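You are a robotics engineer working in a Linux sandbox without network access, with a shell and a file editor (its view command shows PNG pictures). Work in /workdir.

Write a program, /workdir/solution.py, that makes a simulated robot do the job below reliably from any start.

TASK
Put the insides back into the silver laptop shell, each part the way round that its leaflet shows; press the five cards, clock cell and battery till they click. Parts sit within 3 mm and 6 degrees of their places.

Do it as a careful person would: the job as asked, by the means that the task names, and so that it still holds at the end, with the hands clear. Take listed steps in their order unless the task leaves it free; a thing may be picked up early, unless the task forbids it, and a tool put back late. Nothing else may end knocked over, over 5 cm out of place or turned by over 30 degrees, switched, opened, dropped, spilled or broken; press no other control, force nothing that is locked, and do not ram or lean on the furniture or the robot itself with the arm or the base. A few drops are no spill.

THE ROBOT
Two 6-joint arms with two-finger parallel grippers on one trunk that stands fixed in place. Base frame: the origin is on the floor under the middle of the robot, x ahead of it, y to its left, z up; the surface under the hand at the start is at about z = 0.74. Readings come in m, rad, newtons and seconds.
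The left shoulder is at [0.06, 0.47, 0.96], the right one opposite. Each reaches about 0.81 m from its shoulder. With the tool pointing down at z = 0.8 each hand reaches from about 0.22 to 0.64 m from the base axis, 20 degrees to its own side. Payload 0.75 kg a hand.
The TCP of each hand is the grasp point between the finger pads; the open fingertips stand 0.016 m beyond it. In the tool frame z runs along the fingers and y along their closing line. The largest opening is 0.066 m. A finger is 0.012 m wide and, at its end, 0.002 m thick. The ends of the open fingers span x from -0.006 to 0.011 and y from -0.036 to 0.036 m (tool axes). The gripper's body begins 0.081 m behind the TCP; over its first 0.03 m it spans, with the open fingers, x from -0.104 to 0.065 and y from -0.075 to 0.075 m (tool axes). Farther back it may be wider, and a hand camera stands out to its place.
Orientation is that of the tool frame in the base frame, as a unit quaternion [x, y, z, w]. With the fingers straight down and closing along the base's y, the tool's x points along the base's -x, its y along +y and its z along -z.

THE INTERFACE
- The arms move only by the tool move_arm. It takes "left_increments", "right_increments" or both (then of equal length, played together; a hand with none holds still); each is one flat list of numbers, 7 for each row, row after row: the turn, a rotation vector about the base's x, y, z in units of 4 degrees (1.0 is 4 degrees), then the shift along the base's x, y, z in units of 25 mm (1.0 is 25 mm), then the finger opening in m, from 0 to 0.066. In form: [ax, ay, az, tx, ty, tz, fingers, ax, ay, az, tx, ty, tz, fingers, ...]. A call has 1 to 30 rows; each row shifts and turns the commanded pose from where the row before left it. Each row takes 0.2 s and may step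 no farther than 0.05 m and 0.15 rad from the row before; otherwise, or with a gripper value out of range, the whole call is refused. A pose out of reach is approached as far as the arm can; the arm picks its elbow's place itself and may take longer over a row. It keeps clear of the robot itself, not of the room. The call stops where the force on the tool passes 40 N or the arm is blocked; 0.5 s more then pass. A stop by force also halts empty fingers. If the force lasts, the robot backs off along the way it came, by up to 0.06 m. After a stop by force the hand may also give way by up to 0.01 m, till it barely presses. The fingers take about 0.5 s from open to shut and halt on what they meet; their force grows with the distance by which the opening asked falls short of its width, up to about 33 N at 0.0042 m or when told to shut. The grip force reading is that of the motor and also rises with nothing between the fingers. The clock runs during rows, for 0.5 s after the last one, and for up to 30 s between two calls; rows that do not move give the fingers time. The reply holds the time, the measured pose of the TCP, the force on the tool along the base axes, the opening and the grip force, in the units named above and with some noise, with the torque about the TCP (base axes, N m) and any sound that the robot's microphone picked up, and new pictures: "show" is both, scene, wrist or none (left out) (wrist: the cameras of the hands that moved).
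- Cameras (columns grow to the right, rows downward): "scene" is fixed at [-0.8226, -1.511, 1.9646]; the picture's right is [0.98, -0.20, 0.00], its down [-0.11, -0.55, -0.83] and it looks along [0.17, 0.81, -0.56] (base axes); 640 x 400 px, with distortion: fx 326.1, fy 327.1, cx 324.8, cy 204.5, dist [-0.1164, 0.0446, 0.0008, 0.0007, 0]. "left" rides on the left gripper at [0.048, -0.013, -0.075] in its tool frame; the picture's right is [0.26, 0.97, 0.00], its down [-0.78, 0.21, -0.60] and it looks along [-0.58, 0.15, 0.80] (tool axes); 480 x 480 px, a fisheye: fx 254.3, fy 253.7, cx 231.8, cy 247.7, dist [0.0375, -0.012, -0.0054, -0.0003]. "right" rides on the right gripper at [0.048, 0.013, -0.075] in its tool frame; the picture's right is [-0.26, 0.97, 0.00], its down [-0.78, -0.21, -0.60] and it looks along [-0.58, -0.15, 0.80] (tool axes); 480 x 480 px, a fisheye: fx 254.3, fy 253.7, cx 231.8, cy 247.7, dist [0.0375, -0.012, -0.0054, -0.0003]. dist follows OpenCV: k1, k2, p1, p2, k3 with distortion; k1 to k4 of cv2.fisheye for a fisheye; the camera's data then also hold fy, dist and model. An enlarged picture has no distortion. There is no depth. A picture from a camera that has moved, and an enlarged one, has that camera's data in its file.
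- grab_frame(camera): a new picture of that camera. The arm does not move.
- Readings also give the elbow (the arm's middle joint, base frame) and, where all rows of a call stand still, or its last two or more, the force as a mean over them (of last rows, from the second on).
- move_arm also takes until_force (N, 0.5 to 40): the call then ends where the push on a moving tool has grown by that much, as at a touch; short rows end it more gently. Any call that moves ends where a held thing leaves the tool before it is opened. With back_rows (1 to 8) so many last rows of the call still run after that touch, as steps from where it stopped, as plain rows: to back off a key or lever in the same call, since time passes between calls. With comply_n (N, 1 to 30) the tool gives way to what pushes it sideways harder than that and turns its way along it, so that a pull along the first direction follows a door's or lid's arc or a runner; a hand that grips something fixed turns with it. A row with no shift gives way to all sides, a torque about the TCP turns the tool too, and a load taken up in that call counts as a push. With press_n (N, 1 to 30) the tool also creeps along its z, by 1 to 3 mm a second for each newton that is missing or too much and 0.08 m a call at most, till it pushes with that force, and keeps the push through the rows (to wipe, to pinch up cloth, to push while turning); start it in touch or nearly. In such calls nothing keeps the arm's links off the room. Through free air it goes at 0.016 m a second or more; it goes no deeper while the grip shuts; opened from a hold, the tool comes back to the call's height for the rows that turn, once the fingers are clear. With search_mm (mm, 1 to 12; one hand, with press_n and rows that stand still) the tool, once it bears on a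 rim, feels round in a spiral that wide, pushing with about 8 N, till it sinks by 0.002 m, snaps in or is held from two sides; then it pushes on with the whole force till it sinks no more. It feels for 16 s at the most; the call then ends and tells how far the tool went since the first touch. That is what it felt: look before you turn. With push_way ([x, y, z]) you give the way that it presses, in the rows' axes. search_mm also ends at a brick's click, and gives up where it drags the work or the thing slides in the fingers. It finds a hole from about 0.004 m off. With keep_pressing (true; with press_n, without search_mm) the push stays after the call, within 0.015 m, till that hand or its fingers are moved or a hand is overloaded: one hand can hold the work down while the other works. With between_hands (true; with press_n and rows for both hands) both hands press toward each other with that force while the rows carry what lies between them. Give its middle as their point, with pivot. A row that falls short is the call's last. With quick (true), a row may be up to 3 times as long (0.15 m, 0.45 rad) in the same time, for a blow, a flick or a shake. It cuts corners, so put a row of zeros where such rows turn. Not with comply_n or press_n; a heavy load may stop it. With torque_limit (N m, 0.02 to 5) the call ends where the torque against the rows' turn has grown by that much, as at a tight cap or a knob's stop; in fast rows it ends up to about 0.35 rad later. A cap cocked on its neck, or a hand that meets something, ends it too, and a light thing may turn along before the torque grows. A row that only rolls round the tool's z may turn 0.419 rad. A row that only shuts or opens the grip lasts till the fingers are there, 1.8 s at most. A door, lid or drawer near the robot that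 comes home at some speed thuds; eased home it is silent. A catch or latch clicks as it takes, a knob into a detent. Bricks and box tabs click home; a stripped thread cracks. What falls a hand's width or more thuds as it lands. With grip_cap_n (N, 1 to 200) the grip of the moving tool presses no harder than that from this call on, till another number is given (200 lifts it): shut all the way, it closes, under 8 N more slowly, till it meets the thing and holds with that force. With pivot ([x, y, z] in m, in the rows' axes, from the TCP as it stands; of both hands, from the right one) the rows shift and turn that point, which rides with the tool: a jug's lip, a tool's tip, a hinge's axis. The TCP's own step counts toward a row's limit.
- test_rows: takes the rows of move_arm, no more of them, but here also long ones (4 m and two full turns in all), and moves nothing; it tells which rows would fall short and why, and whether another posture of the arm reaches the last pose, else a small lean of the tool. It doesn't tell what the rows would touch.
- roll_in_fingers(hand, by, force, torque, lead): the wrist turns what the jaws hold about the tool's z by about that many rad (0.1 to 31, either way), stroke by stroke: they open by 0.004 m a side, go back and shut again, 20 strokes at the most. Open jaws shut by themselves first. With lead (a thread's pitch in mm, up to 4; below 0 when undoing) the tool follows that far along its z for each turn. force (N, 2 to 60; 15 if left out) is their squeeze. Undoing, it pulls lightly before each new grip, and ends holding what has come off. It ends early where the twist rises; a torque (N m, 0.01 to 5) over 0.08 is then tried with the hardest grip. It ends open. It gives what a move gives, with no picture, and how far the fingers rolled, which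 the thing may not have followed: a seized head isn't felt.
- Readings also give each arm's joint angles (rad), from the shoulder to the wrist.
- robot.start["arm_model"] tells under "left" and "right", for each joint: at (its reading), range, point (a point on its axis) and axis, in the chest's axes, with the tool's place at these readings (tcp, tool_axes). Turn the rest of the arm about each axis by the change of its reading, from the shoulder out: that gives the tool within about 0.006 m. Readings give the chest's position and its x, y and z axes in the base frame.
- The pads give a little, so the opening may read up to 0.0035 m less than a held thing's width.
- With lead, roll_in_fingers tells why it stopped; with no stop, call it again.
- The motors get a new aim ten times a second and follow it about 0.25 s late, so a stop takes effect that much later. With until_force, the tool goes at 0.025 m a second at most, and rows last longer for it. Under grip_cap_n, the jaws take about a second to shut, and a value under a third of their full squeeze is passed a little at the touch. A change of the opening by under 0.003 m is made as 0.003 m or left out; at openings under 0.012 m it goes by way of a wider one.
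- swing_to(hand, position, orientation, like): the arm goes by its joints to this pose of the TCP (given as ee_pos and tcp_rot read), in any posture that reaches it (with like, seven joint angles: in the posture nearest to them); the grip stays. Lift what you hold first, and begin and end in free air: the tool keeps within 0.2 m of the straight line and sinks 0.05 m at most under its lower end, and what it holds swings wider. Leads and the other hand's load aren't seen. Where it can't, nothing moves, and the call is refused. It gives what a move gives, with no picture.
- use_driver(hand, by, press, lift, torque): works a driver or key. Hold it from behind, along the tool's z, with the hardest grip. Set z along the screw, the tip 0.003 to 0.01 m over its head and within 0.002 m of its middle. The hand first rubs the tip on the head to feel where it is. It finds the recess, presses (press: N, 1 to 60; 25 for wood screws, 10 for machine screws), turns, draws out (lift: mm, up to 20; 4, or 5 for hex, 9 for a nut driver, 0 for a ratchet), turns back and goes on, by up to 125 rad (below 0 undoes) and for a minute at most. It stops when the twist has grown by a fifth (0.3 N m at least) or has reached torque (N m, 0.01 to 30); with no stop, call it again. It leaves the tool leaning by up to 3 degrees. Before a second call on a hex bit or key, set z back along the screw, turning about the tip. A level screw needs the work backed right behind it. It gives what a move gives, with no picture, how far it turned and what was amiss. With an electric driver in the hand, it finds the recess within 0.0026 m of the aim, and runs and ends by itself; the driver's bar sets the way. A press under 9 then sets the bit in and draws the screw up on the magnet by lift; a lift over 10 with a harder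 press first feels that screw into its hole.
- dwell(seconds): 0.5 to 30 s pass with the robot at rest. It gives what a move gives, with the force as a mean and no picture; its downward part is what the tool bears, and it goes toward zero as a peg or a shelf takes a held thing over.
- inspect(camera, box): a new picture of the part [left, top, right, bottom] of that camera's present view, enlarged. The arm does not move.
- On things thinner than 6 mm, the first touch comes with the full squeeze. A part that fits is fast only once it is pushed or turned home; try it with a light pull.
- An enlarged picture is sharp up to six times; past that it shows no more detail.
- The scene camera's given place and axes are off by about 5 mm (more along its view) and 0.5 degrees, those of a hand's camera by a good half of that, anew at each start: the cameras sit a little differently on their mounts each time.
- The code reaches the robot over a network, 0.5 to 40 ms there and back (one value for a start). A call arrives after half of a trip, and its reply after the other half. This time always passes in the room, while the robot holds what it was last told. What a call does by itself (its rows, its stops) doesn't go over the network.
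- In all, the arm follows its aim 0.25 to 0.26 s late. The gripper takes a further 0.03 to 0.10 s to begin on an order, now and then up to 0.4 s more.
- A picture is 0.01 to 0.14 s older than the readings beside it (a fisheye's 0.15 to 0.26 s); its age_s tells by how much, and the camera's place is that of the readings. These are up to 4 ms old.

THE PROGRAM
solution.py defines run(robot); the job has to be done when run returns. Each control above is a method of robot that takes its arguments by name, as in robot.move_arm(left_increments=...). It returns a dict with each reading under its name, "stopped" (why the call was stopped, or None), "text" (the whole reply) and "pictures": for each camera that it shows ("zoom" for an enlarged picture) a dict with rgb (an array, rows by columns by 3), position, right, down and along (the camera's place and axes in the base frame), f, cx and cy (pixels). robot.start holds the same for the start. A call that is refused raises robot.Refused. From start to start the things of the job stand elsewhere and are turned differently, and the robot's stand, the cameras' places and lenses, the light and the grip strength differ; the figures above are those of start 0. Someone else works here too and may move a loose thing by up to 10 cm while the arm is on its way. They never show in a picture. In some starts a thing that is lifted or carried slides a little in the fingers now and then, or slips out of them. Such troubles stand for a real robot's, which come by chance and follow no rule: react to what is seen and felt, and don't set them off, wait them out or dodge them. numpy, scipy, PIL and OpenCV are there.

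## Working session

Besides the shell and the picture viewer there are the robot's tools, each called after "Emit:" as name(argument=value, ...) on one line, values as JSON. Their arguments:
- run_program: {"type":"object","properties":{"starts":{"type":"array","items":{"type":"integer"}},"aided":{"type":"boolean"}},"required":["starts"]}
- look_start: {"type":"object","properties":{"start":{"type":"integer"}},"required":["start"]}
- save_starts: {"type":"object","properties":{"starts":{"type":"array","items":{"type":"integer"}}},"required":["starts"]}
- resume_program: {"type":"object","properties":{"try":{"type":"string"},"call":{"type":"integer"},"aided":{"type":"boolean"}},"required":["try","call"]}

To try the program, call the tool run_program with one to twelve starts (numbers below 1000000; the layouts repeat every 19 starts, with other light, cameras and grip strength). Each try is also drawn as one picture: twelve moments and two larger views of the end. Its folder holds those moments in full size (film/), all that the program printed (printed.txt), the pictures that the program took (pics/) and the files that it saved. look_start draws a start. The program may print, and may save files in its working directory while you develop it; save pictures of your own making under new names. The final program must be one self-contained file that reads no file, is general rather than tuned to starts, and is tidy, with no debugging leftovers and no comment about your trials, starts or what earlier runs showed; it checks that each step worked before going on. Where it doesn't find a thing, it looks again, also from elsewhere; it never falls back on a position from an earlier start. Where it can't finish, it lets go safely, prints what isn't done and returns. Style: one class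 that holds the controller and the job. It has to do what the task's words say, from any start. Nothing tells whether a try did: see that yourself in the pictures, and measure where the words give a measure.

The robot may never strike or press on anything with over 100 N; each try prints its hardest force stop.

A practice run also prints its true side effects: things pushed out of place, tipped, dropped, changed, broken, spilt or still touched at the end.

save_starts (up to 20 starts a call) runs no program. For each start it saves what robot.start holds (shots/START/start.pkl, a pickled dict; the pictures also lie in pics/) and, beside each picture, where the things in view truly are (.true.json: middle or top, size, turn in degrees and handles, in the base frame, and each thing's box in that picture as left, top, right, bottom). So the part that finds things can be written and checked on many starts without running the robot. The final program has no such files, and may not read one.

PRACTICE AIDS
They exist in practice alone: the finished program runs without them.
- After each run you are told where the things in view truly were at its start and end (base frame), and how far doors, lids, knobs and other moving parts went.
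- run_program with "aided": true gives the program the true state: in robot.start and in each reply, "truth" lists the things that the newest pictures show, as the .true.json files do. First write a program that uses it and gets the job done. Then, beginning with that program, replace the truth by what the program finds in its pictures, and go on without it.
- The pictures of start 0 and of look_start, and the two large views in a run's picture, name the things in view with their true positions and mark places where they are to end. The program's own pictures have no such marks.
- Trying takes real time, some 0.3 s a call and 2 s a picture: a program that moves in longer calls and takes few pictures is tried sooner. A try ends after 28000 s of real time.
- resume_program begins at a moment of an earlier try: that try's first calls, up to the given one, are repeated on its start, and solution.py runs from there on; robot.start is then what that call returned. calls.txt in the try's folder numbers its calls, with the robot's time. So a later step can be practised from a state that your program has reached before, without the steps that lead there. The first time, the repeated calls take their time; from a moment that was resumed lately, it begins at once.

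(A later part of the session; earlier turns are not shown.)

View /tmp/a.png

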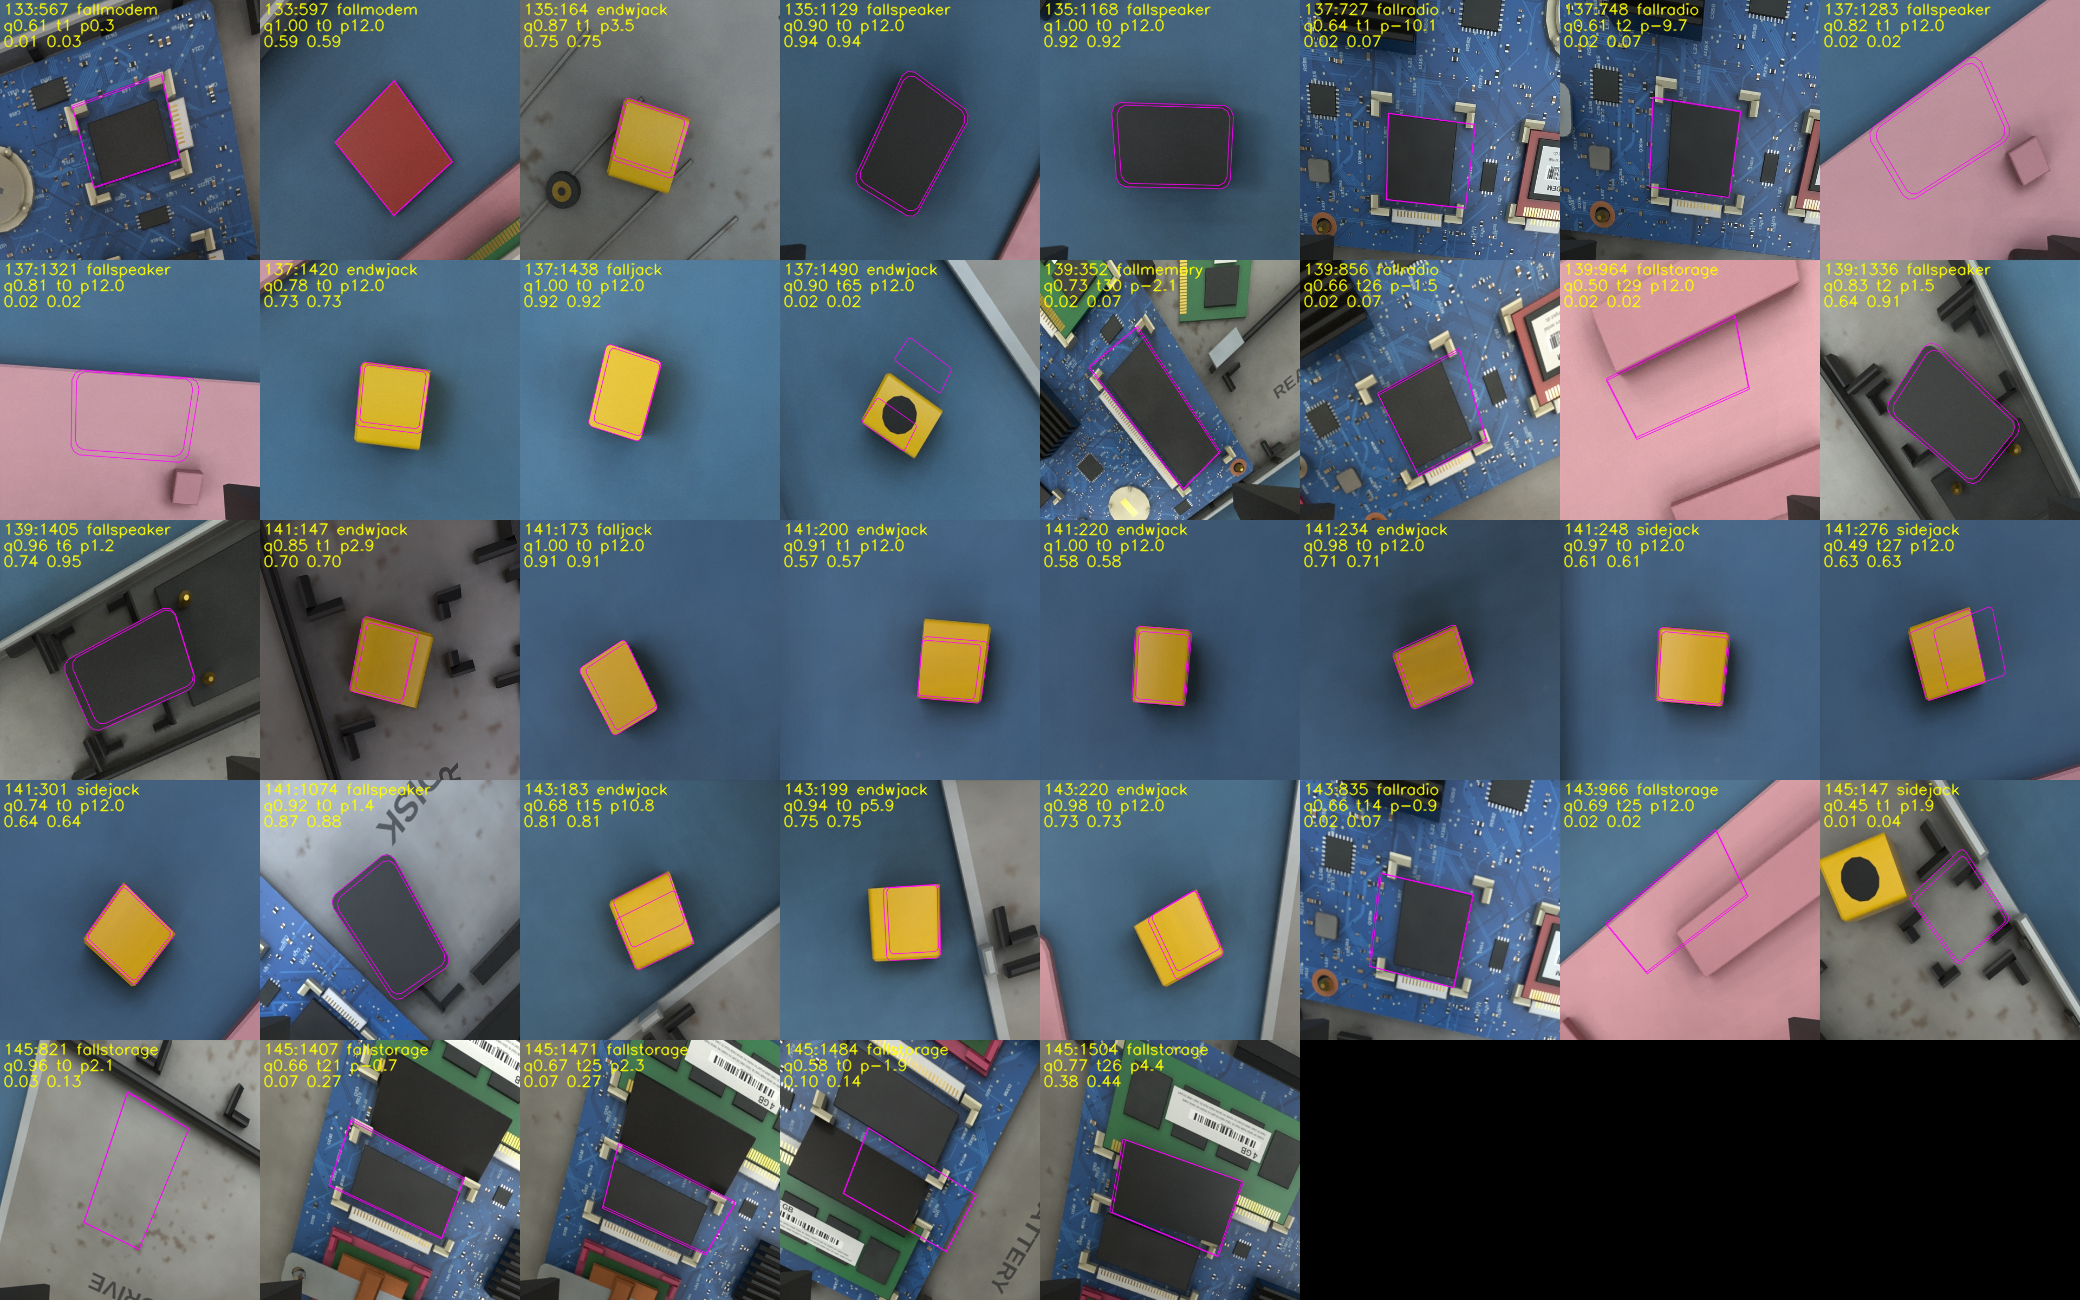

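```bash
cd /workdir && wc -l src/*.py && cat src/o_find.py && cat /tmp/t8.py
```

```text
   165 src/a_geom.py
   492 src/b_models.py
   405 src/c_vision.py
   283 src/m_motion.py
   110 src/n_look.py
   323 src/o_find.py
   113 src/p_plan.py
   324 src/q_handle.py
   259 src/r_plates.py
   101 src/z_job.py
  2575 total

    # Keeping track of the things on the table.

    def things(self, *without):
        """Everything that is known to lie on the table."""
        without = [*without, *(hold.part for hold in self.held.values() if hold)]
        return [thing for thing in (self.shell, *self.parts, *self.clutter)
                if thing.pose is not None and all(thing is not other for other in without)]

    def loose(self, without):
        return [part for part in self.parts if part is not without and not part.placed and part.pose is not None]

    def assembly(self, base, without=None):
        """A thing and all the parts that it holds."""
        return [base] + join(self.assembly(part, without) for part in self.parts
                             if part.base is base and part.placed and part is not without)

    def update(self, thing, place):
        """Notes a new pose of a thing, and of the parts that it holds."""
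        change = place @ inverse(thing.pose)
        for member in self.assembly(thing):
            member.pose = squared(change @ member.pose)

    def reshape(self, part, kind):
        part.kind, part.solids = kind, SHAPES[kind]

    def middle(self, part, place=None):
        """The point of a part to look at."""
        return apply(part.pose if place is None else place, UP * part.solids[0].high)

    def span(self, part):
        """The size of a view that shows a part and what is round it."""
        return .03 + 2 * norm(corners(part.solids)[:, :2]).max()

    def surface(self, points, *without):
        """The height of whatever lies under a point or under several."""
        heights = self.table + np.arange(0, .03, .001)
        free = clearance(np.atleast_2d(points) * (1, 1, 0) + heights[:, None, None] * UP, self.things(*without)) > 0
        return heights[np.argmax(free)]

    def masked(self, views, part, *others):
        """The views without what stands higher than a part, and without brackets that could pass for its edges."""
        top, obstacles = self.middle(part)[2] + MM, []
        for thing in self.things(part, *others, *self.clutter):
            solids = thing.solids[1:] if thing.kind in ('shell', 'board') else thing.solids
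            alike = part.solids[0].colour if thing is self.shell else None
            solids = [solid for solid in solids if thing.pose[2, 3] + solid.high > top or solid.colour == alike]
            obstacles += bodies(solids, thing.pose)
        return [hide(view, obstacles) for view in views]

    def register(self, base, view, without=None):
        """Measures the shell or the board, with all that it holds, afresh in a view.
        Gives its pose as it appears there."""
        members, before = self.assembly(base, without), base.pose
        focus = before @ pose(apply(inverse(before), view.point) * (1, 1, 0))
        solids = [solid for member in members for solid in moved(member.solids, inverse(focus) @ member.pose)
                  if solid.outline.min(0).max() < view.size and solid.outline.max(0).min() > -view.size]
        for error in (2 * MM, 8 * MM):
            doubt = [error, error, .0015, .006, .006, 6 * error]
            found = fit(solids, focus, self.masked([view], *members), doubt, 2 * error)
            if found.count > 25 and found.quality > (.4 if found.count > 150 and error < 3 * MM else .5):
                break
        else:
            raise RuntimeError(f'the {base.kind} is not where it was')
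        change = inverse(focus) @ found.pose
        self.update(self.shell, focus @ flat(*change[:2, 3], 0, yaw_of(change)) @ inverse(focus) @ self.shell.pose)
        return found.pose @ inverse(focus) @ before

    def follow_shell(self, point):
        """Measures the shell near a point; where it has moved far, finds it anew."""
        try:
            self.register(self.shell, self.look(point, .24))
        except RuntimeError:
            before = self.shell.pose
            view = self.look(before[:3, 3], .46)
            for _, x, y, yaw in search('shell', survey(view, view.point, .36, .003), 3):
                turned = wrap(2 * (yaw - yaw_of(before))) / 2
                self.update(self.shell, flat(x, y, 0, turned) @ pose(UP * self.table, before[:3, :3]))
                with suppress(RuntimeError):
                    self.register(self.shell, view)
                    return
            self.update(self.shell, before)

    # Finding the parts.

    def overview(self, x, y, size=.38):
        view = self.look(np.array([x, y, self.table + .008]), size, [HANDS[int(y < 0)]], tilt=0)
        view.plan = survey(view, view.point, size / 2, .001)
        discount(view.plan, view.camera[:3, 3], self.assembly(self.shell) + self.bare)
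        return view

    def sweep(self):
        """Looks over the whole table and finds the parts that are not in their places, the large ones first."""
        views = [self.overview(x, y * side) for side in SIDES for x, y in SWEEP]
        self.chart(views)
        loose = [(part, part.pose) for part in self.parts if not part.placed and not part.lying]
        for part, _ in loose:
            part.pose = None
        for part, before in sorted(loose, key=lambda pair: -self.span(pair[0])):
            if not self.spot(part, views):
                part.pose = before
        return views

    def chart(self, views):
        """Finds the mat, the pink pads and the leaflet."""
        step, cells, origin = .004, 400, np.array([.1, -.8])
        xs, ys = np.meshgrid(*(origin[:, None] + np.arange(cells) * step))
        ground = np.dstack([xs, ys, np.full_like(xs, self.table)])
        shares, total = np.zeros((2, cells, cells)), np.full((cells, cells), 1e-9)
        for view in views:
            plan = survey(view, np.array([.9, 0, self.table]), .8, step)
            weight = plan.seen * unit(ground - view.camera[:3, 3])[..., 2] ** 16
            shares += weight * [likeness(plan, 'mat'), likeness(plan, 'pink')]
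            total += weight
        mat, pink = shares / total > .35

        def patches(mask, size):
            mask = cv2.morphologyEx(np.uint8(mask), cv2.MORPH_OPEN, np.ones((size, size)))
            outlines = cv2.findContours(mask, cv2.RETR_EXTERNAL, cv2.CHAIN_APPROX_SIMPLE)[0]
            return [np.float32(origin + line[:, 0] * step) for line in outlines if cv2.contourArea(line) > 200]

        def obstacle(kind, outline, slabs):
            outline = cv2.convexHull(outline)[:, 0] / MM
            solids = join(prism(outline + (back, 0), 0, high, 'white') for back, high in slabs)
            return SimpleNamespace(kind=kind, solids=solids, pose=flat(0, 0, self.table))

        self.mat = cv2.convexHull(np.vstack(patches(mat, 7)))
        self.bare = [
            SimpleNamespace(solids=box(500, side * 200, 800, 400, 0, 0, 'slate'), pose=flat(0, edge, self.table))
            for side, edge in zip(SIDES, (self.mat[..., 1].min(), self.mat[..., 1].max()))]
        inside = cv2.fillConvexPoly(np.zeros((cells, cells), np.uint8), np.int32((self.mat - origin) / step), 1) > 0
        pink = cv2.morphologyEx(np.uint8(pink & inside), cv2.MORPH_CLOSE, np.ones((5, 5))) > 0
        emptied = all(part.placed for part in self.parts if part.kind in THIN)
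        slab = [(0, (PEDESTAL if emptied else PAD) / MM)]
        self.clutter = [obstacle('pad', cv2.boxPoints(cv2.minAreaRect(outline)), slab) for outline in patches(pink, 3)]
        leaning = [(.3 * high - 12, high) for high in range(40, 360, 40)]
        self.clutter += [obstacle('leaflet', outline, leaning)
                         for outline in patches(inside & ~mat & ~pink & (total > 1e-6), 17) if outline[:, 0].min() > .6]

    def recognise(self, kind, guess, views, error, method=fit):
        """The best fit of a kind of part near a guess, whichever way round it lies."""
        uneven = clearance(apply(guess, corners(SHAPES[kind])) - UP * .03, [self.shell, *self.clutter]) < .003
        tilted = kind == 'pipe' or uneven and FALLEN.get(kind, kind) in self.dropped
        doubt, fits = doubts(kind, error, .004, .1 if tilted else .03, .1), []
        for name in [name for name in FALLEN if FALLEN[name] == FALLEN.get(kind)] or [kind]:
            length, width, _ = np.ptp(corners(SHAPES[name]), axis=0)
            square = abs(length - width) < .0045 and 'cell' not in name
            symmetric = name in EQUAL_TURNS or name in FALLEN or 'upright' in name
            yaws = range(0, 180 if symmetric else 360, 90 if square else 180)
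            for slide, yaw in product(SLIDES.get(name, [0]), yaws):
                if not slide or max(found.quality for found in fits) < .88:
                    start = guess @ flat(0, slide * MM, 0, yaw * DEG)
                    fits.append((fit if slide else method)(SHAPES[name], start, views, doubt, error))
                    fits[-1].kind = name
        return max(fits, key=lambda found: found.quality + .02 * (found is fits[0]))

    def candidates(self, part, views):
        """The likeliest places of a part in wide views, the best first, each with its score and its view.
        Places where a like part is known to be, and those far off the mat, are passed over."""
        if 'cell' in part.kind:
            places = [(place, view) for view in views for place in circles(view, view.point, view.size / 2)]
            alike = ['blower']
        else:
            places = [(place, view) for view in views for place in search(part.kind, view.plan)]
            alike = PINCHES if part.kind in FALLEN else THIN if part.kind in THIN else [part.kind]
        taken = [(other.pose[:2, 3], .006 if other.placed and other.kind in THIN else .02)
                 for other in self.things(part) if other.kind in alike]
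        beyond, chosen = .06 if part.pose is None else .14, []
        for (score, x, y, yaw), view in sorted(places, key=lambda pair: -pair[0][0]):
            known = any(norm(spot - (x, y)) < radius for spot, radius in taken)
            if score >= .27 and not known and cv2.pointPolygonTest(self.mat, (x, y), True) >= -beyond:
                taken.append((np.array([x, y]), .02))
                chosen.append((score, flat(x, y, view.point[2], yaw), view))
        return chosen[:6]

    def resting_heights(self, part, place):
        """The heights at which a part may lie at a place: on a pedestal, on what is under it, or across things."""
        point = place[:3, 3]
        under, top = self.surface(point, part), self.surface(apply(place, .7 * footprint(part.solids)), part)
        padded = part.kind in THIN and under > self.surface(point, part, *self.clutter)
        across = part.kind in self.dropped and top > under + .003
        return [z for z, possible in ((self.table + PEDESTAL, padded), (under, True), (top, across)) if possible]

    def spot(self, part, views):
        """Seeks a part in wide views; tells whether it is found. The cell is too small there for a fit."""
        tiny, error, best = 'cell' in part.kind, .003 if part.kind in FALLEN else .005, None
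        for score, place, view in self.candidates(part, views):
            if best and score < best.score:
                break
            point = place[:3, 3]
            showing = [other for other in views if np.abs(project(other, point) - 240).max() < 220]
            steepest = sorted(showing, key=lambda other: unit(point - other.camera[:3, 3])[2])[:3]
            for z in self.resting_heights(part, place):
                x, y, _ = sighted_at(view, point, z + part.solids[0].high)
                found = SimpleNamespace(pose=pose((x, y, z), place[:3, :3]), quality=1)
                if not tiny:
                    found = self.recognise(part.kind, found.pose, steepest, error)
                found.score = score * min(1, found.quality / .75)
                if found.quality > .45 and (not best or (found.score, found.quality) > (best.score, best.quality)):
                    best = found
        if best and best.score > (.75 if tiny else .27 if best.quality > .8 else .36):
            part.pose = best.pose
            return True
        return False

    def ground(self, part, place):
        """The height of the lowest ground under a part at a place."""
        return min(self.surface(point, part) for point in apply(place, footprint(part.solids, .04)))

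    def reconsider(self, part, found, views):
        """Checks the fit of a part that has fallen: it may lean on something, and it cannot lie under the table."""
        point, points, fits = found.pose[:3, 3], corners(part.solids), [found]
        if .25 < found.quality < .8 or point[2] < self.table - 3 * MM:
            ground = self.ground(part, found.pose)
            for side, tilt in (0, 0), *product(range(4), np.radians([25, 45, 65])):
                middle = sighted_at(views[0], point, ground + np.ptp(points[:, side % 2]) / 2 * np.sin(tilt))
                leaning = quarter(side) @ pose(rotation=turn([0, tilt, 0])) @ quarter(-side)
                fits.append(self.recognise(part.kind, flat(*middle, yaw_of(found.pose)) @ leaning, views, .005))
                fits[-1].quality -= .1 if tilt else .02
        for each in fits:
            each.quality *= each.pose[2, 3] > self.table - 3 * MM
        return max(fits, key=lambda each: each.quality)

    def examine(self, part, wish=None):
        """Takes a close look at a part where it is thought to be; gives the view if it is there."""
        size = self.span(part) + (.12 if part.lying else 0)
        views = self.masked([self.look(self.middle(part), size, wish=wish)], part)
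        if part.lying and self.recognise(part.lying.kind, part.lying.pose, views, .012, refit).quality > .7:
            self.flatten(part, part.lying.pose)
        if 'cell' in part.kind:
            (score, x, y, _), = circles(views[0], self.middle(part), .03, 1)
            if score < .65:
                return None
            part.pose = flat(x, y, part.pose[2, 3])
        found = self.recognise(part.kind, part.pose, views, .012 if part.kind in PLATES else .005, refit)
        if self.may_have_fallen(part):
            found = self.reconsider(part, found, views)
        if part.lying:
            standing = flat(*found.pose[:2, 3], self.surface(found.pose[:3, 3], part), yaw_of(found.pose))
            if abs(standing[2, 3] - found.pose[2, 3]) > 2 * MM:
                found = self.recognise(part.kind, standing, views, .005, refit)
            there = found.quality > .65
        elif part.kind in FALLEN:
            proper = FALLEN[part.kind]
            there = found.quality > .6 and not face_up(views[0], self.recognise(proper, found.pose, views, .003))
        else:
            there = face_up(views[0], found) if self.may_have_fallen(part) else found.quality > .55
        if not there:
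            return None
        self.reshape(part, found.kind)
        self.update(part, found.pose)
        return views[0]

    def may_have_fallen(self, part):
        return part.kind in FALLEN or part.kind in self.dropped and part.kind in FALLEN.values()

    def glimpses(self, part):
        """Ever wider sets of views to seek a part in, beginning with none at all."""
        if part.pose is not None:
            x, y = part.pose[:2, 3]
            yield []
            for size in (.22, .38) if part.kind in self.dropped and self.span(part) < .12 else (.38,):
                yield [self.overview(x, y, size)]
        yield self.sweep()

    def sight(self, part, views):
        return (not views or self.spot(part, views)) and self.examine(part)

    def salvage(self, part, views):
        """Seeks a part as lying on its back or side; if it does, takes one step toward righting it and says so."""
        kind = part.kind
        try:
            self.reshape(part, 'fallen ' + kind)
            if not self.sight(part, views):
                return False
            self.fetch(part)
            return True
        finally:
            self.reshape(part, kind)

    def locate(self, part, turns=6):
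        """Finds a part: where it was last seen, else round about there, else anywhere on the table.
        Rights it if it has fallen over."""
        if part.lying and part.misses < 3 and (self.examine(part) or self.examine(part, (60, 10))):
            return
        if part.lying:
            self.flatten(part, part.lying.pose)
        for views in self.glimpses(part):
            if self.sight(part, views):
                return
            if turns and self.may_have_fallen(part) and self.salvage(part, views):
                self.locate(part, turns - 1)
                return
        part.pose = None
        self.dropped.add(part.kind)
        raise RuntimeError('it was not found')

    def hinges_swapped(self, left, right):
        """Looks at both hinges, from more sides while in doubt; tells whether each has been taken for the other."""
        evidence = 0
        for wish in (0, 5), (70, 15), (-70, 15):
            for hinge, sign in (left, 1), (right, -1):
                view = self.examine(hinge, wish)
                if view:
                    evidence += sign * handedness(view, hinge.pose)
                else:
                    self.locate(hinge)
            if abs(evidence) > 4:
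                break
        return evidence > 0

    def pair_off(self, part):
        """Of two loose hinges, gives each the place that is its own; of two loose speakers, the nearer place."""
        twins = [other for other in self.loose(None) if other.kind == part.kind]
        if len(twins) < 2 or part.kind not in ('hinge', 'speaker'):
            return
        one, other = twins
        if part.kind == 'hinge':
            swapped = self.hinges_swapped(one, other)
        else:
            swapped = (one.pose - other.pose)[:2, 3] @ (self.shell.pose @ (one.home - other.home))[:2, 3] < 0
        if swapped:
            one.pose, other.pose = other.pose, one.pose
exec(open('dev/va.py').read())
import re
from multiprocessing import Pool
def standing_out(a,found,view):
    solid=SHAPES[found.kind][0];z=found.pose[2,3]+solid.high
    plan=survey(view,np.r_[found.pose[:2,3],z],.06,.001)
    discount(plan,view.camera[:3,3],a.assembly(a.shell))
    pts=apply(found.pose,.85*footprint([solid],.004)+UP*solid.high)
    cells=(cast(view.camera[:3,3]-UP*z,pts-UP*z)-plan.origin[:2])/plan.step
    seen=sample(np.float32(plan.seen),cells[None])[0]>.9
    f=lambda im:sample(np.float32(im),cells[None])[0][seen].mean() if seen.any() else 0
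    return f(likeness(plan,solid.colour)),f(resemblance(plan,solid.colour))
def one(R):
    out=[];last=None
    for l in open(R+'/log.txt'):
        m=re.match(r'(\d+) +examine ((?:fallen|sidelong|endwise) \w+) True q\S+ \[(.*?)\]',l)
        if not m: continue
        n,kind=int(m[1]),m[2];v=np.array(m[3].replace('|','').split(),float)
        if 'cell' in kind or last is not None and last[0]==kind and norm(last[1][:2]-v[:2])<4: continue
        last=kind,v
        a=restore(R,n);p=[p for p in a.parts if p.kind==FALLEN[kind] and not p.placed][0];a.reshape(p,kind)
        p.pose=flat(*(v[:3]*1e-3+(0,0,.74)),yaw_of(pose(rotation=turn(v[3:]*DEG))));view=viewat(a,R,n);V=a.masked([view],p)
        f=a.reconsider(p,a.recognise(kind,p.pose,V,.005,refit),V);s=standing_out(a,f,view)
        pen=clearance(apply(f.pose,footprint(SHAPES[f.kind],.004))+UP*2*MM,a.things(p,*a.clutter))*1e3
        im=cv2.resize(drawn(view,SHAPES[f.kind],f.pose),(260,260))
        for i,t in enumerate(('%s:%d %s'%(R[-3:],n,f.kind[:4]+f.kind.split()[-1]),'q%.2f t%.0f p%.1f'%(f.quality,np.degrees(np.arccos(f.pose[2,2])),pen),'%.2f %.2f'%s)): cv2.putText(im,t,(3,14+16*i),0,.5,(255,255,0),1,cv2.LINE_AA)
        out.append(im)
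    TAPES.clear();return out
with Pool(4) as P: ims=join(P.map(one,sorted(glob.glob('runs/066_*'))))
print(len(ims))
while len(ims)%8: ims.append(0*ims[0])
sheet=np.vstack([np.hstack(ims[i:i+8]) for i in range(0,len(ims),8)])[...,::-1]
cv2.imwrite('/tmp/a.png',sheet[:1300]);cv2.imwrite('/tmp/b.png',sheet[1300:]) if len(sheet)>1300 else 0
```

```bash
cd /workdir && cat src/c_vision.py
```

```text
# ---------------------------------------------------------------------------------------------------------------------
# Views. A view is an undistorted picture, in logarithmic tones, with its camera's pose.
# Its fourth channel tells what is not hidden.

def tones(rgb):
    return np.log(np.asarray(rgb, np.float32) + 14)


def daylight(image, before):
    """How far the tones of the mat lie from its own colour; `before` where too little of it shows."""
    pixels = image[::3, ::3, :3]
    red, green, blue = np.moveaxis(pixels, 2, 0)
    mat = (blue - red > .25) & (green - red > .12) & (green > 4.3)
    return np.median(pixels[mat], 0) - tones(COLOURS['mat']) if mat.mean() > .15 else before


def make_view(picture, camera, light, **notes):
    image = np.dstack([tones(picture['rgb']), np.ones(picture['rgb'].shape[:2], np.float32)])
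    return SimpleNamespace(image=image, camera=camera, light=daylight(image, light), focal=picture['f'],
                           centre=np.array([picture['cx'], picture['cy']]), **notes)


def project(view, points):
    local = apply(inverse(view.camera), points)
    return local[..., :2] / np.maximum(local[..., 2:], 1e-4) * view.focal + view.centre


def sample(image, pixels):
    pixels = np.clip(pixels, -9, 9999).astype(np.float32)
    return cv2.remap(image, pixels[..., 0], pixels[..., 1], cv2.INTER_LINEAR)


def rectified(view, place, xs, ys):
    """The view on a grid in a plane."""
    scale = view.focal / norm(view.camera[:3, 3] - place[:3, 3])
    image = cv2.GaussianBlur(view.image, (0, 0), max(.3, .45 * (xs[1] - xs[0]) * scale))
    grid = np.dstack([*np.meshgrid(xs, ys), np.zeros((len(ys), len(xs)))])
    return sample(image, project(view, apply(place, grid)))


def bodies(solids, place):
    """The corners of each solid at a place."""
    return [apply(place, corners([solid])) for solid in solids]


def hide(view, obstacles):
    """The view with convex bodies, given by their corners, marked as hiding what lies behind them."""
    mask = np.ones(view.image.shape[:2], np.uint8)
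    for body in obstacles:
        depth = apply(inverse(view.camera), body)[:, 2:] - .015
        ahead = depth[:, 0] > 0
        if ahead.any():
            front, front_depth = body[ahead, None], depth[ahead, None]
            cuts = front + (body[~ahead] - front) * front_depth / (front_depth - depth[~ahead])
            outline = project(view, np.vstack([body[ahead], cuts.reshape(-1, 3)]))
            cv2.fillConvexPoly(mask, cv2.convexHull(np.int32(np.clip(outline, -3e4, 3e4))), 0)
    image = view.image.copy()
    image[..., 3] *= mask
    return SimpleNamespace(**{**vars(view), 'image': image})


def cast(eye, points):
    """Where the rays from the eye through the points meet the plane z = 0."""
    return eye[:2] + (points[..., :2] - eye[:2]) * eye[2] / np.maximum(eye[2] - points[..., 2:], 1e-3)


def sighted_at(view, point, z):
    """The point at a height that a view shows in the same spot as a given one."""
    eye = view.camera[:3, 3]
    return eye + (point - eye) * (eye[2] - z) / (eye[2] - point[2])


def paint(solids, eye, origin, size, step):
    """The face seen at each cell of the plane z = 0: 2 i + 1 on top of solid i, 2 i + 2 on its side, else 0."""
    faces = np.zeros(np.ceil(size[::-1] / step).astype(int) + 1, np.int16)
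    levels = sorted({z for solid in solids for z in (solid.low, solid.high)})

    def fill(points, face):
        outline = np.rint((cast(eye, points) - origin) / step * 8).astype(np.int32)
        cv2.fillConvexPoly(faces, cv2.convexHull(outline), face, shift=3)

    for below, above in zip(levels[:1] + levels, levels):
        for index, solid in enumerate(solids):
            if solid.low <= below < above <= solid.high:
                fill(np.vstack([level(solid, below), level(solid, above)]), 2 * index + 2)
        for index, solid in enumerate(solids):
            if solid.high == above:
                fill(level(solid, above), 2 * index + 1)
    return faces


# ---------------------------------------------------------------------------------------------------------------------
# Measuring a pose. The tones across each visible edge of a shape are drawn and are sought in the picture nearby.

PROFILE = 4  # Steps to either side of an edge.


def edges(solids):
    """Start, end and solid of all level edges, and whether each is an upper one."""
    rings = [(level(solid, z), index, z == solid.high)
             for index, solid in enumerate(solids) for z in dict.fromkeys((solid.high, solid.low))]
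    return (np.vstack([ring for ring, _, _ in rings]),
            np.vstack([np.roll(ring, -1, 0) for ring, _, _ in rings]),
            np.concatenate([[index] * len(ring) for ring, index, _ in rings]),
            np.concatenate([[upper] * len(ring) for ring, _, upper in rings]))


def visible_edges(solids, place, view, step):
    """Points on the edges that a view shows: each with its normal, its solid and the faces seen across it."""
    start, end, owner, upper = edges(solids)
    length = norm(end - start)
    ends = np.cumsum(length)
    at = np.arange(step, ends[-1], np.clip(ends[-1] / 1200, 2 * step, 7 * step))
    edge = np.searchsorted(ends, at)
    points = start[edge] + (end - start)[edge] * (1 - (ends[edge] - at) / length[edge])[:, None]
    normals, owner = np.cross(unit(end - start), UP)[edge], owner[edge]

    eye = apply(inverse(place), view.camera[:3, 3])
    clear = sample(view.image[..., 3], project(view, apply(place, points))[None])[0] > .99
    facing = upper[edge] | (((eye - points) * normals).sum(1) > 0)
    steep = norm(eye - points) < 2.5 * (eye[2] - points[:, 2])
    points, normals, owner = (values[clear & facing & steep] for values in (points, normals, owner))
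    if len(points) < 8:
        return None

    spots = cast(eye, points)
    origin = spots.min(0) - (PROFILE + 3) * step
    canvas = paint(solids, eye, origin, np.ptp(spots, axis=0) + (2 * PROFILE + 6) * step, step / 3)
    thirds = np.arange(-3 * PROFILE - 3, 3 * PROFILE + 4)
    cells = np.rint((spots - origin)[:, None] * 3 / step + thirds[:, None] * normals[:, None, :2]).astype(int)
    faces = canvas[cells[..., 1], cells[..., 0]]
    own = (faces[:, 3 * PROFILE + 1] - 1) // 2 == owner
    return [values[own] for values in (points, normals, owner, faces)] if own.sum() >= 8 else None


def draw_profiles(solids, faces, real, light):
    """The tones to expect across edges, and which edges belong to bare metal.
    The brightness, the background and what the metal mirrors are taken from the real tones round about."""
    reach = real.shape[1] // 2 - PROFILE
    palette = tones([(0, 0, 0)] + [np.multiply(COLOURS[solid.colour], shade) for solid in solids for shade in (1, .45)])
    plain = palette[faces]
    tops = faces[:, 3:-3:3] % 2 == 1
    gain = np.median((real[:, reach:-reach, :3] - plain[:, 3:-3:3])[tops], 0) if tops.any() else np.zeros(3)
    tint = gain - light - np.mean(gain - light)
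    lit = np.float32(plain + (gain - tint * max(0, 1 - .12 / (norm(tint) + 1e-6))))

    mirrors = np.array([False] + [solid.colour == 'metal' for solid in solids for _ in SIDES])[faces]
    sheen = plain + (np.median(real[:, :reach + 2, :3].mean(2), 1)[:, None] - plain.mean(2))[..., None]
    background = (faces == 0) | mirrors & (faces % 2 == 0)
    drawn = np.where(mirrors[..., None], sheen, lit)
    drawn = np.where(background[..., None], real[:, -3:, :3].mean(1)[:, None], drawn)
    return gaussian_filter1d(drawn, 2.6, axis=1)[:, 3:-3:3], mirrors.any(1)


def match_edges(solids, place, view, step, reach):
    """For points on the visible edges: how well the picture agrees at each shift across the edge, in steps,
    how a small motion of the shape would shift each point, and the solid that it belongs to."""
    visible = visible_edges(solids, place, view, step)
    if not visible:
        return None
    points, normals, owner, faces = visible
    eye = apply(inverse(place), view.camera[:3, 3])

    pixel = np.median(norm(eye - points)) / view.focal
    image = cv2.GaussianBlur(view.image, (0, 0), max(.5, .7 * step / pixel))
    shifts = np.arange(-reach - PROFILE, reach + PROFILE + 1)
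    lines = np.c_[cast(eye, points), np.zeros(len(points))][:, None] + shifts[:, None] * normals[:, None] * step
    along = np.cross(normals, UP)[:, None] * step
    real = np.mean([sample(image, project(view, apply(place, lines + along * side))) for side in (-1, 0, 1)], 0)
    drawn, metal = draw_profiles(solids, faces, real, view.light)

    taper = np.hanning(2 * PROFILE + 2)[1:-1]
    expected = np.diff(drawn, axis=1)
    found = sliding_window_view(np.diff(real[..., :3], axis=1), 2 * PROFILE, axis=1)
    contrast = np.einsum('ntc,ntc,t->n', expected, expected, taper)[:, None]
    energy = np.einsum('nkct,nkct,t->nk', found, found, taper)
    overlap = np.einsum('ntc,nkct,t->nk', expected, found, taper)
    scores = overlap / np.sqrt((contrast + 1e-6) * (energy + .03 * contrast + 4e-4))
    clear = sliding_window_view(real[..., 3], 2 * PROFILE + 1, axis=1)[..., 1:-1].min(2) > .95
    keep = clear[:, reach] & (contrast[:, 0] > np.where(metal, .003, .012))
    if keep.sum() < 8:
        return None

    depth = eye[2] - points[:, 2:]
    pull = (normals + UP * ((points - eye) * normals).sum(1)[:, None] / depth) * eye[2] / depth / step
    return (scores * clear)[keep], np.c_[pull, np.cross(points, pull)][keep], owner[keep]


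def pick_peaks(scores, expected, spread):
    """The best shift near the expected one in each row of scores, and its score."""
    reach, rows = scores.shape[1] // 2, np.arange(len(scores))
    before, middle, after = scores[:, :-2], scores[:, 1:-1], scores[:, 2:]
    bend = np.maximum(4 * middle - 2 * before - 2 * after, 1e-6)
    shifts = np.arange(1 - reach, reach) + np.clip((after - before) / bend, -.5, .5)
    peaks = np.where((middle >= before) & (middle > after), np.maximum(middle, 0), 0)
    best = np.argmax(peaks ** 3 / (1 + ((shifts - expected[:, None]) / spread) ** 2), 1)
    return shifts[rows, best], peaks[rows, best]


def best_slide(scores, rows, doubt):
    """The shift and turn in the plane, out of a lattice of them, that brings the most edges into agreement."""
    reach = scores.shape[1] // 2
    span = np.minimum(reach / np.maximum(np.percentile(np.abs(rows), 90, axis=0), 1e-9), 2.5 * doubt)
    lattice = np.mgrid[-1:1:13j, -1:1:13j, 0:1, 0:1, 0:1, -1:1:9j].reshape(6, -1).T * span
    shifts = np.clip(np.rint(lattice @ rows.T).astype(int), -reach - 1, reach + 1)
    gains = np.pad(np.maximum(scores, 0) ** 3, ((0, 0), (1, 1)))[np.arange(len(rows)), shifts + reach + 1]
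    return lattice[np.argmax(gains.sum(1) - np.square(lattice / doubt).sum(1) / 2)]


def fit(solids, guess, views, doubt, error=4 * MM):
    """Fits a shape's pose to its edges in the views, from coarse to fine. Gives the pose, the share (quality) and the
    count of the edge points that agree with it, and the information that they hold.
    `doubt` is the guess's spread along and about its own axes. Of a very tall shape only the top is fitted."""
    if solids[0].high > .1:
        top = flat(0, 0, solids[0].high)
        found = fit(moved(solids[1:], inverse(top)), guess @ top, views, doubt, error)
        found.pose = found.pose @ inverse(top)
        return found
    finest = max(.2 * MM, min(1.25 * apply(inverse(guess), view.camera[:3, 3])[2] / view.focal for view in views))
    coarsest = max(error / 8, finest)
    steps = np.geomspace(coarsest, finest, int(np.log(coarsest / finest) / np.log(2.2) + 1.9))
    place, prior = guess, np.diag(1 / np.square(doubt))
    for stage, step in enumerate([coarsest, *steps[1:], finest]):
        matches = [match for view in views if (match := match_edges(solids, place, view, step, 6 if stage else 10))]
        if not matches:
            return SimpleNamespace(pose=guess, quality=0, count=0, information=np.zeros((6, 6)))
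        scores, rows, owner = map(np.concatenate, zip(*matches))
        back = difference(inverse(place) @ guess, np.eye(4))
        change = np.zeros(6) if stage else best_slide(scores, rows, np.array(doubt))
        for spread in (3, 3, 2, 2, 1.5, 1, .8, .8):
            shifts, peaks = pick_peaks(scores, rows @ change, spread)
            misses = (shifts - rows @ change) / spread
            weights = np.clip(2 * peaks - .7, 0, 1) / (1 + misses ** 2) ** 2 / (2 + len(rows) / 100)
            information = rows.T * weights @ rows
            change = np.linalg.solve(information + prior, rows.T * weights @ shifts + prior @ back)
        place = place @ nudged(np.eye(4), change)
    agrees = (peaks > .55) & (np.abs(shifts - rows @ change) < 1.8)
    votes = 1 / np.sqrt(np.bincount(owner)[owner] + 4)
    quality = agrees @ votes / votes.sum()
    return SimpleNamespace(pose=place, quality=quality, count=agrees.sum(), information=information)


def merit(found):
    return found.quality * found.count


def refit(solids, guess, views, doubt, error=4 * MM):
    """A fit that, as long as it comes out poor, is begun anew from beside the guess."""
    best = fit(solids, guess, views, doubt, error)
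    score = 1.45 * merit(best)
    for x, y in ((1, 0), (-1, 0), (0, 1), (0, -1)):
        if best.quality < .75:
            again = fit(solids, guess @ flat(.7 * error * x, .7 * error * y, 0), views, doubt, error / 2)
            if merit(again) > score:
                best, score = again, merit(again)
    return best


def doubts(kind, shift, height, tilt, yaw):
    """The spread of a guess. The round cell shows no turn, and a plate on edge little of its height and tilt."""
    if 'upright' in kind:
        shift, height, tilt = shift + .002, height / 5, tilt / 5
    return [shift, shift, height, tilt, tilt, .001 if 'cell' in kind else yaw]


def marking(view, solid, place):
    """How sharply the tones on top of a solid change."""
    xs, ys = (np.arange(-.8 * half, .8 * half, .25 * MM) for half in solid.outline.max(0))
    image = rectified(view, place @ flat(0, 0, solid.high), xs, ys)
    seen = (cv2.erode(image[..., 3], np.ones((9, 9))) > .99) & (np.hypot(*np.meshgrid(xs / xs[0], ys / ys[0])) < 1)
    detail = np.abs(image[..., 1] - cv2.GaussianBlur(image[..., 1], (0, 0), 3))
    return np.percentile(detail[seen], 98) if seen.any() else 0


def face_up(view, found):
    """Whether a fit is good and its part shows the marks of its upper side."""
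    least = .04 if found.kind == 'cell' else .12
    return found.quality > .55 and marking(view, SHAPES[found.kind][0], found.pose) > least


def handedness(view, place):
    """How much more a hinge looks like the right one than like the left one, in standard deviations."""
    view = hide(view, bodies(SHAPES['hinge'][1:], place))
    image = rectified(view, place @ flat(0, 0, .002), MM * np.arange(-15, 16), MM * np.arange(-17, 18))
    seen = cv2.erode(np.float32(image[..., 3] > .99), np.ones((3, 3)))

    def blurred(size):
        return cv2.GaussianBlur(image[..., 1] * seen, (0, 0), size) / (cv2.GaussianBlur(seen, (0, 0), size) + 1e-6)

    mottling = np.tanh((blurred(.7) - blurred(2.5)) / .015)[1::2, 1::2]
    pattern = np.vstack([-MOTTLING[::-1, ::-1], np.zeros((7, 15)), MOTTLING]) * seen[1::2, 1::2]
    return (mottling * pattern).sum() / (np.linalg.norm(pattern) + 1e-6)


# ---------------------------------------------------------------------------------------------------------------------
# Seeking things by their colours in a survey: a wide view laid out on the table's plane.

SHINY = ('silver', 'steel', 'metal', 'chrome', 'brass', 'black', 'soot')
HUES = np.float32([[1 / 3, 1, 0], [1 / 3, -1, -1], [1 / 3, 0, 1]])


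def survey(view, centre, half, step):
    """The hues on a level square round a point, the light taken from the mat."""
    line = np.arange(-half, half, step)
    image = rectified(view, pose(centre), line, line)
    hues = np.moveaxis((image[..., :3] - view.light) @ HUES, 2, 0).astype(np.float16, order='C')
    return SimpleNamespace(hues=hues, seen=image[..., 3] > .99, known=np.zeros_like(hues[0]),
                           origin=centre - (half, half, 0), step=step)


def resemblance(plan, name):
    """How much each cell of a survey is like a colour."""
    hue = tones(COLOURS[name]) @ HUES
    spread = np.float32([.3 if name in SHINY else .22, *(.06 + .12 * norm(hue[1:])) * np.array([1, 1.3])])
    return plan.seen / (1 + np.square((plan.hues - hue[:, None, None]) / spread[:, None, None]).sum(0) / 5) ** 2


def likeness(plan, name):
    """The same without what known things account for; without a name, how much each cell is like the background."""
    known = np.float32(plan.known)
    if not name:
        return np.max([likeness(plan, 'mat'), likeness(plan, 'pink'), known], 0)
    like = resemblance(plan, name)
    return np.where(known > 0, like * np.clip(.25 + 3 * (like - known), .25, 1), like)


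def discount(plan, eye, things):
    """Makes what a survey shows of known things count as background."""
    cells, z = len(plan.seen), plan.origin[2]
    solids = join(moved(thing.solids, flat(0, 0, -z) @ thing.pose) for thing in things)
    faces = paint(solids, eye - UP * z, plan.origin[:2], np.full(2, cells * plan.step), plan.step)[:cells, :cells]
    colours = np.array([-1] + [list(COLOURS).index(solid.colour) for solid in solids for _ in SIDES])[faces]
    for index, name in enumerate(COLOURS):
        if index in colours:
            area = cv2.dilate(np.uint8(colours == index), np.ones((5, 5)))
            plan.known = np.maximum(plan.known, np.float16(resemblance(plan, name) * area))


@cache
def stencils(kind, step):
    """A shape's colours, their shares in a score, some turns, and for each turn and colour a stencil:
    plus where the colour should be, minus round about."""
    solids = SHAPES[kind]
    radius = norm(corners(solids)[:, :2]).max()
    cells = 2 * int(radius / step + 4.5) + 1
    middle = (4 * cells - 1) / 2
    faces = paint(solids, UP * 99, np.full(2, -middle * step / 4), np.full(2, cells * step), step / 4)
    faces = faces[:4 * cells, :4 * cells]
    names = np.array([''] + [solid.colour for solid in solids for _ in SIDES])[faces]
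    around = cv2.dilate(np.uint8(faces > 0), np.ones((25, 25))) > 0
    areas = {name: around & (names == name) for name in sorted(set(names.flat)) if (names == name).sum() > 16 * 14}
    shares = np.sqrt([area.sum() for area in areas.values()])
    weights = [area / area.sum() - .7 * (around & ~area) / (around & ~area).sum() for area in areas.values()]
    weights = 16 * np.dstack(weights).astype(np.float32)
    yaws, turned = np.linspace(0, 360, 4 * int(radius / step * .7 + 1), endpoint=False), []
    for yaw in yaws:
        fine = cv2.warpAffine(weights, cv2.getRotationMatrix2D((middle, middle), -yaw, 1), weights.shape[:2])
        turned.append(cv2.split(cv2.resize(fine, (cells, cells), interpolation=cv2.INTER_AREA)))
    return list(areas), shares / shares.sum(), np.radians(yaws), turned


def summits(scores, count, radius):
    """The highest scores that lie apart from each other, with their columns and rows."""
    for _ in range(count):
        row, column = np.unravel_index(scores.argmax(), scores.shape)
        yield scores[row, column], column, row
        cv2.circle(scores, (int(column), int(row)), int(radius), -1, -1)


def search(kind, plan, count=2):
    """The places in a survey that look most like a kind of thing, as (score, x, y, yaw)."""
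    radius = norm(corners(SHAPES[kind])[:, :2]).max()
    shrink = max(1, int(np.sqrt(radius * .7 * MM) / 2.2 / plan.step + .5))
    step, size = plan.step * shrink, len(plan.seen) // shrink
    names, shares, yaws, turned = stencils(kind, round(step, 5))
    scores = np.zeros((len(yaws), size, size))
    for name, share, colour_stencils in zip(names, shares, zip(*turned)):
        layer = likeness(plan, name)[:size * shrink, :size * shrink]
        layer = np.pad(cv2.resize(layer, (size, size), interpolation=cv2.INTER_AREA), len(colour_stencils[0]) // 2)
        for score, stencil in zip(scores, colour_stencils):
            score += share * np.log(.08 + np.maximum(cv2.matchTemplate(layer, stencil, cv2.TM_CCORR), 0))
    scores, places = np.float32(scores), []
    for score, column, row in summits(np.exp(scores.max(0)), count, .7 * radius / step):
        x, y = plan.origin[:2] + np.array([column, row]) * step + (step - plan.step) / 2
        places.append((score, x, y, yaws[scores[:, row, column].argmax()]))
    return places


def circles(view, centre, half, count=2):
    """The same, in a view, for the cell, which mirrors the room and is known by its round outline alone."""
    step = .7 * MM
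    line = np.arange(-half, half, step)
    image = rectified(view, pose(centre), line, line)
    slopes = np.array([100 * cv2.Sobel(image[..., :3], -1, *order) for order in ((1, 0), (0, 1))])
    steepest = np.square(slopes).sum(0).argmax(2)
    dx, dy = np.int16(np.take_along_axis(slopes, steepest[None, ..., None], 3)[..., 0])
    outlines = (cv2.Canny(dx, dy, 10, 20, L2gradient=True) > 0) & (cv2.erode(image[..., 3], np.ones((5, 5))) > .99)
    y, x = np.mgrid[-18:19, -18:19] * step
    ring = np.clip(2 - np.abs(np.hypot(x, y) - .01) / (.65 * MM), 0, 1) / 100
    found, radial = 2 * np.arctan2(dy, dx), 2 * np.arctan2(y, x)
    scores = sum(cv2.filter2D(np.float32(outlines * wave(found)), -1, ring * wave(radial)) for wave in (np.cos, np.sin))
    return [(score, centre[0] + line[column], centre[1] + line[row], 0.)
            for score, column, row in summits(scores, count, 12)]
```

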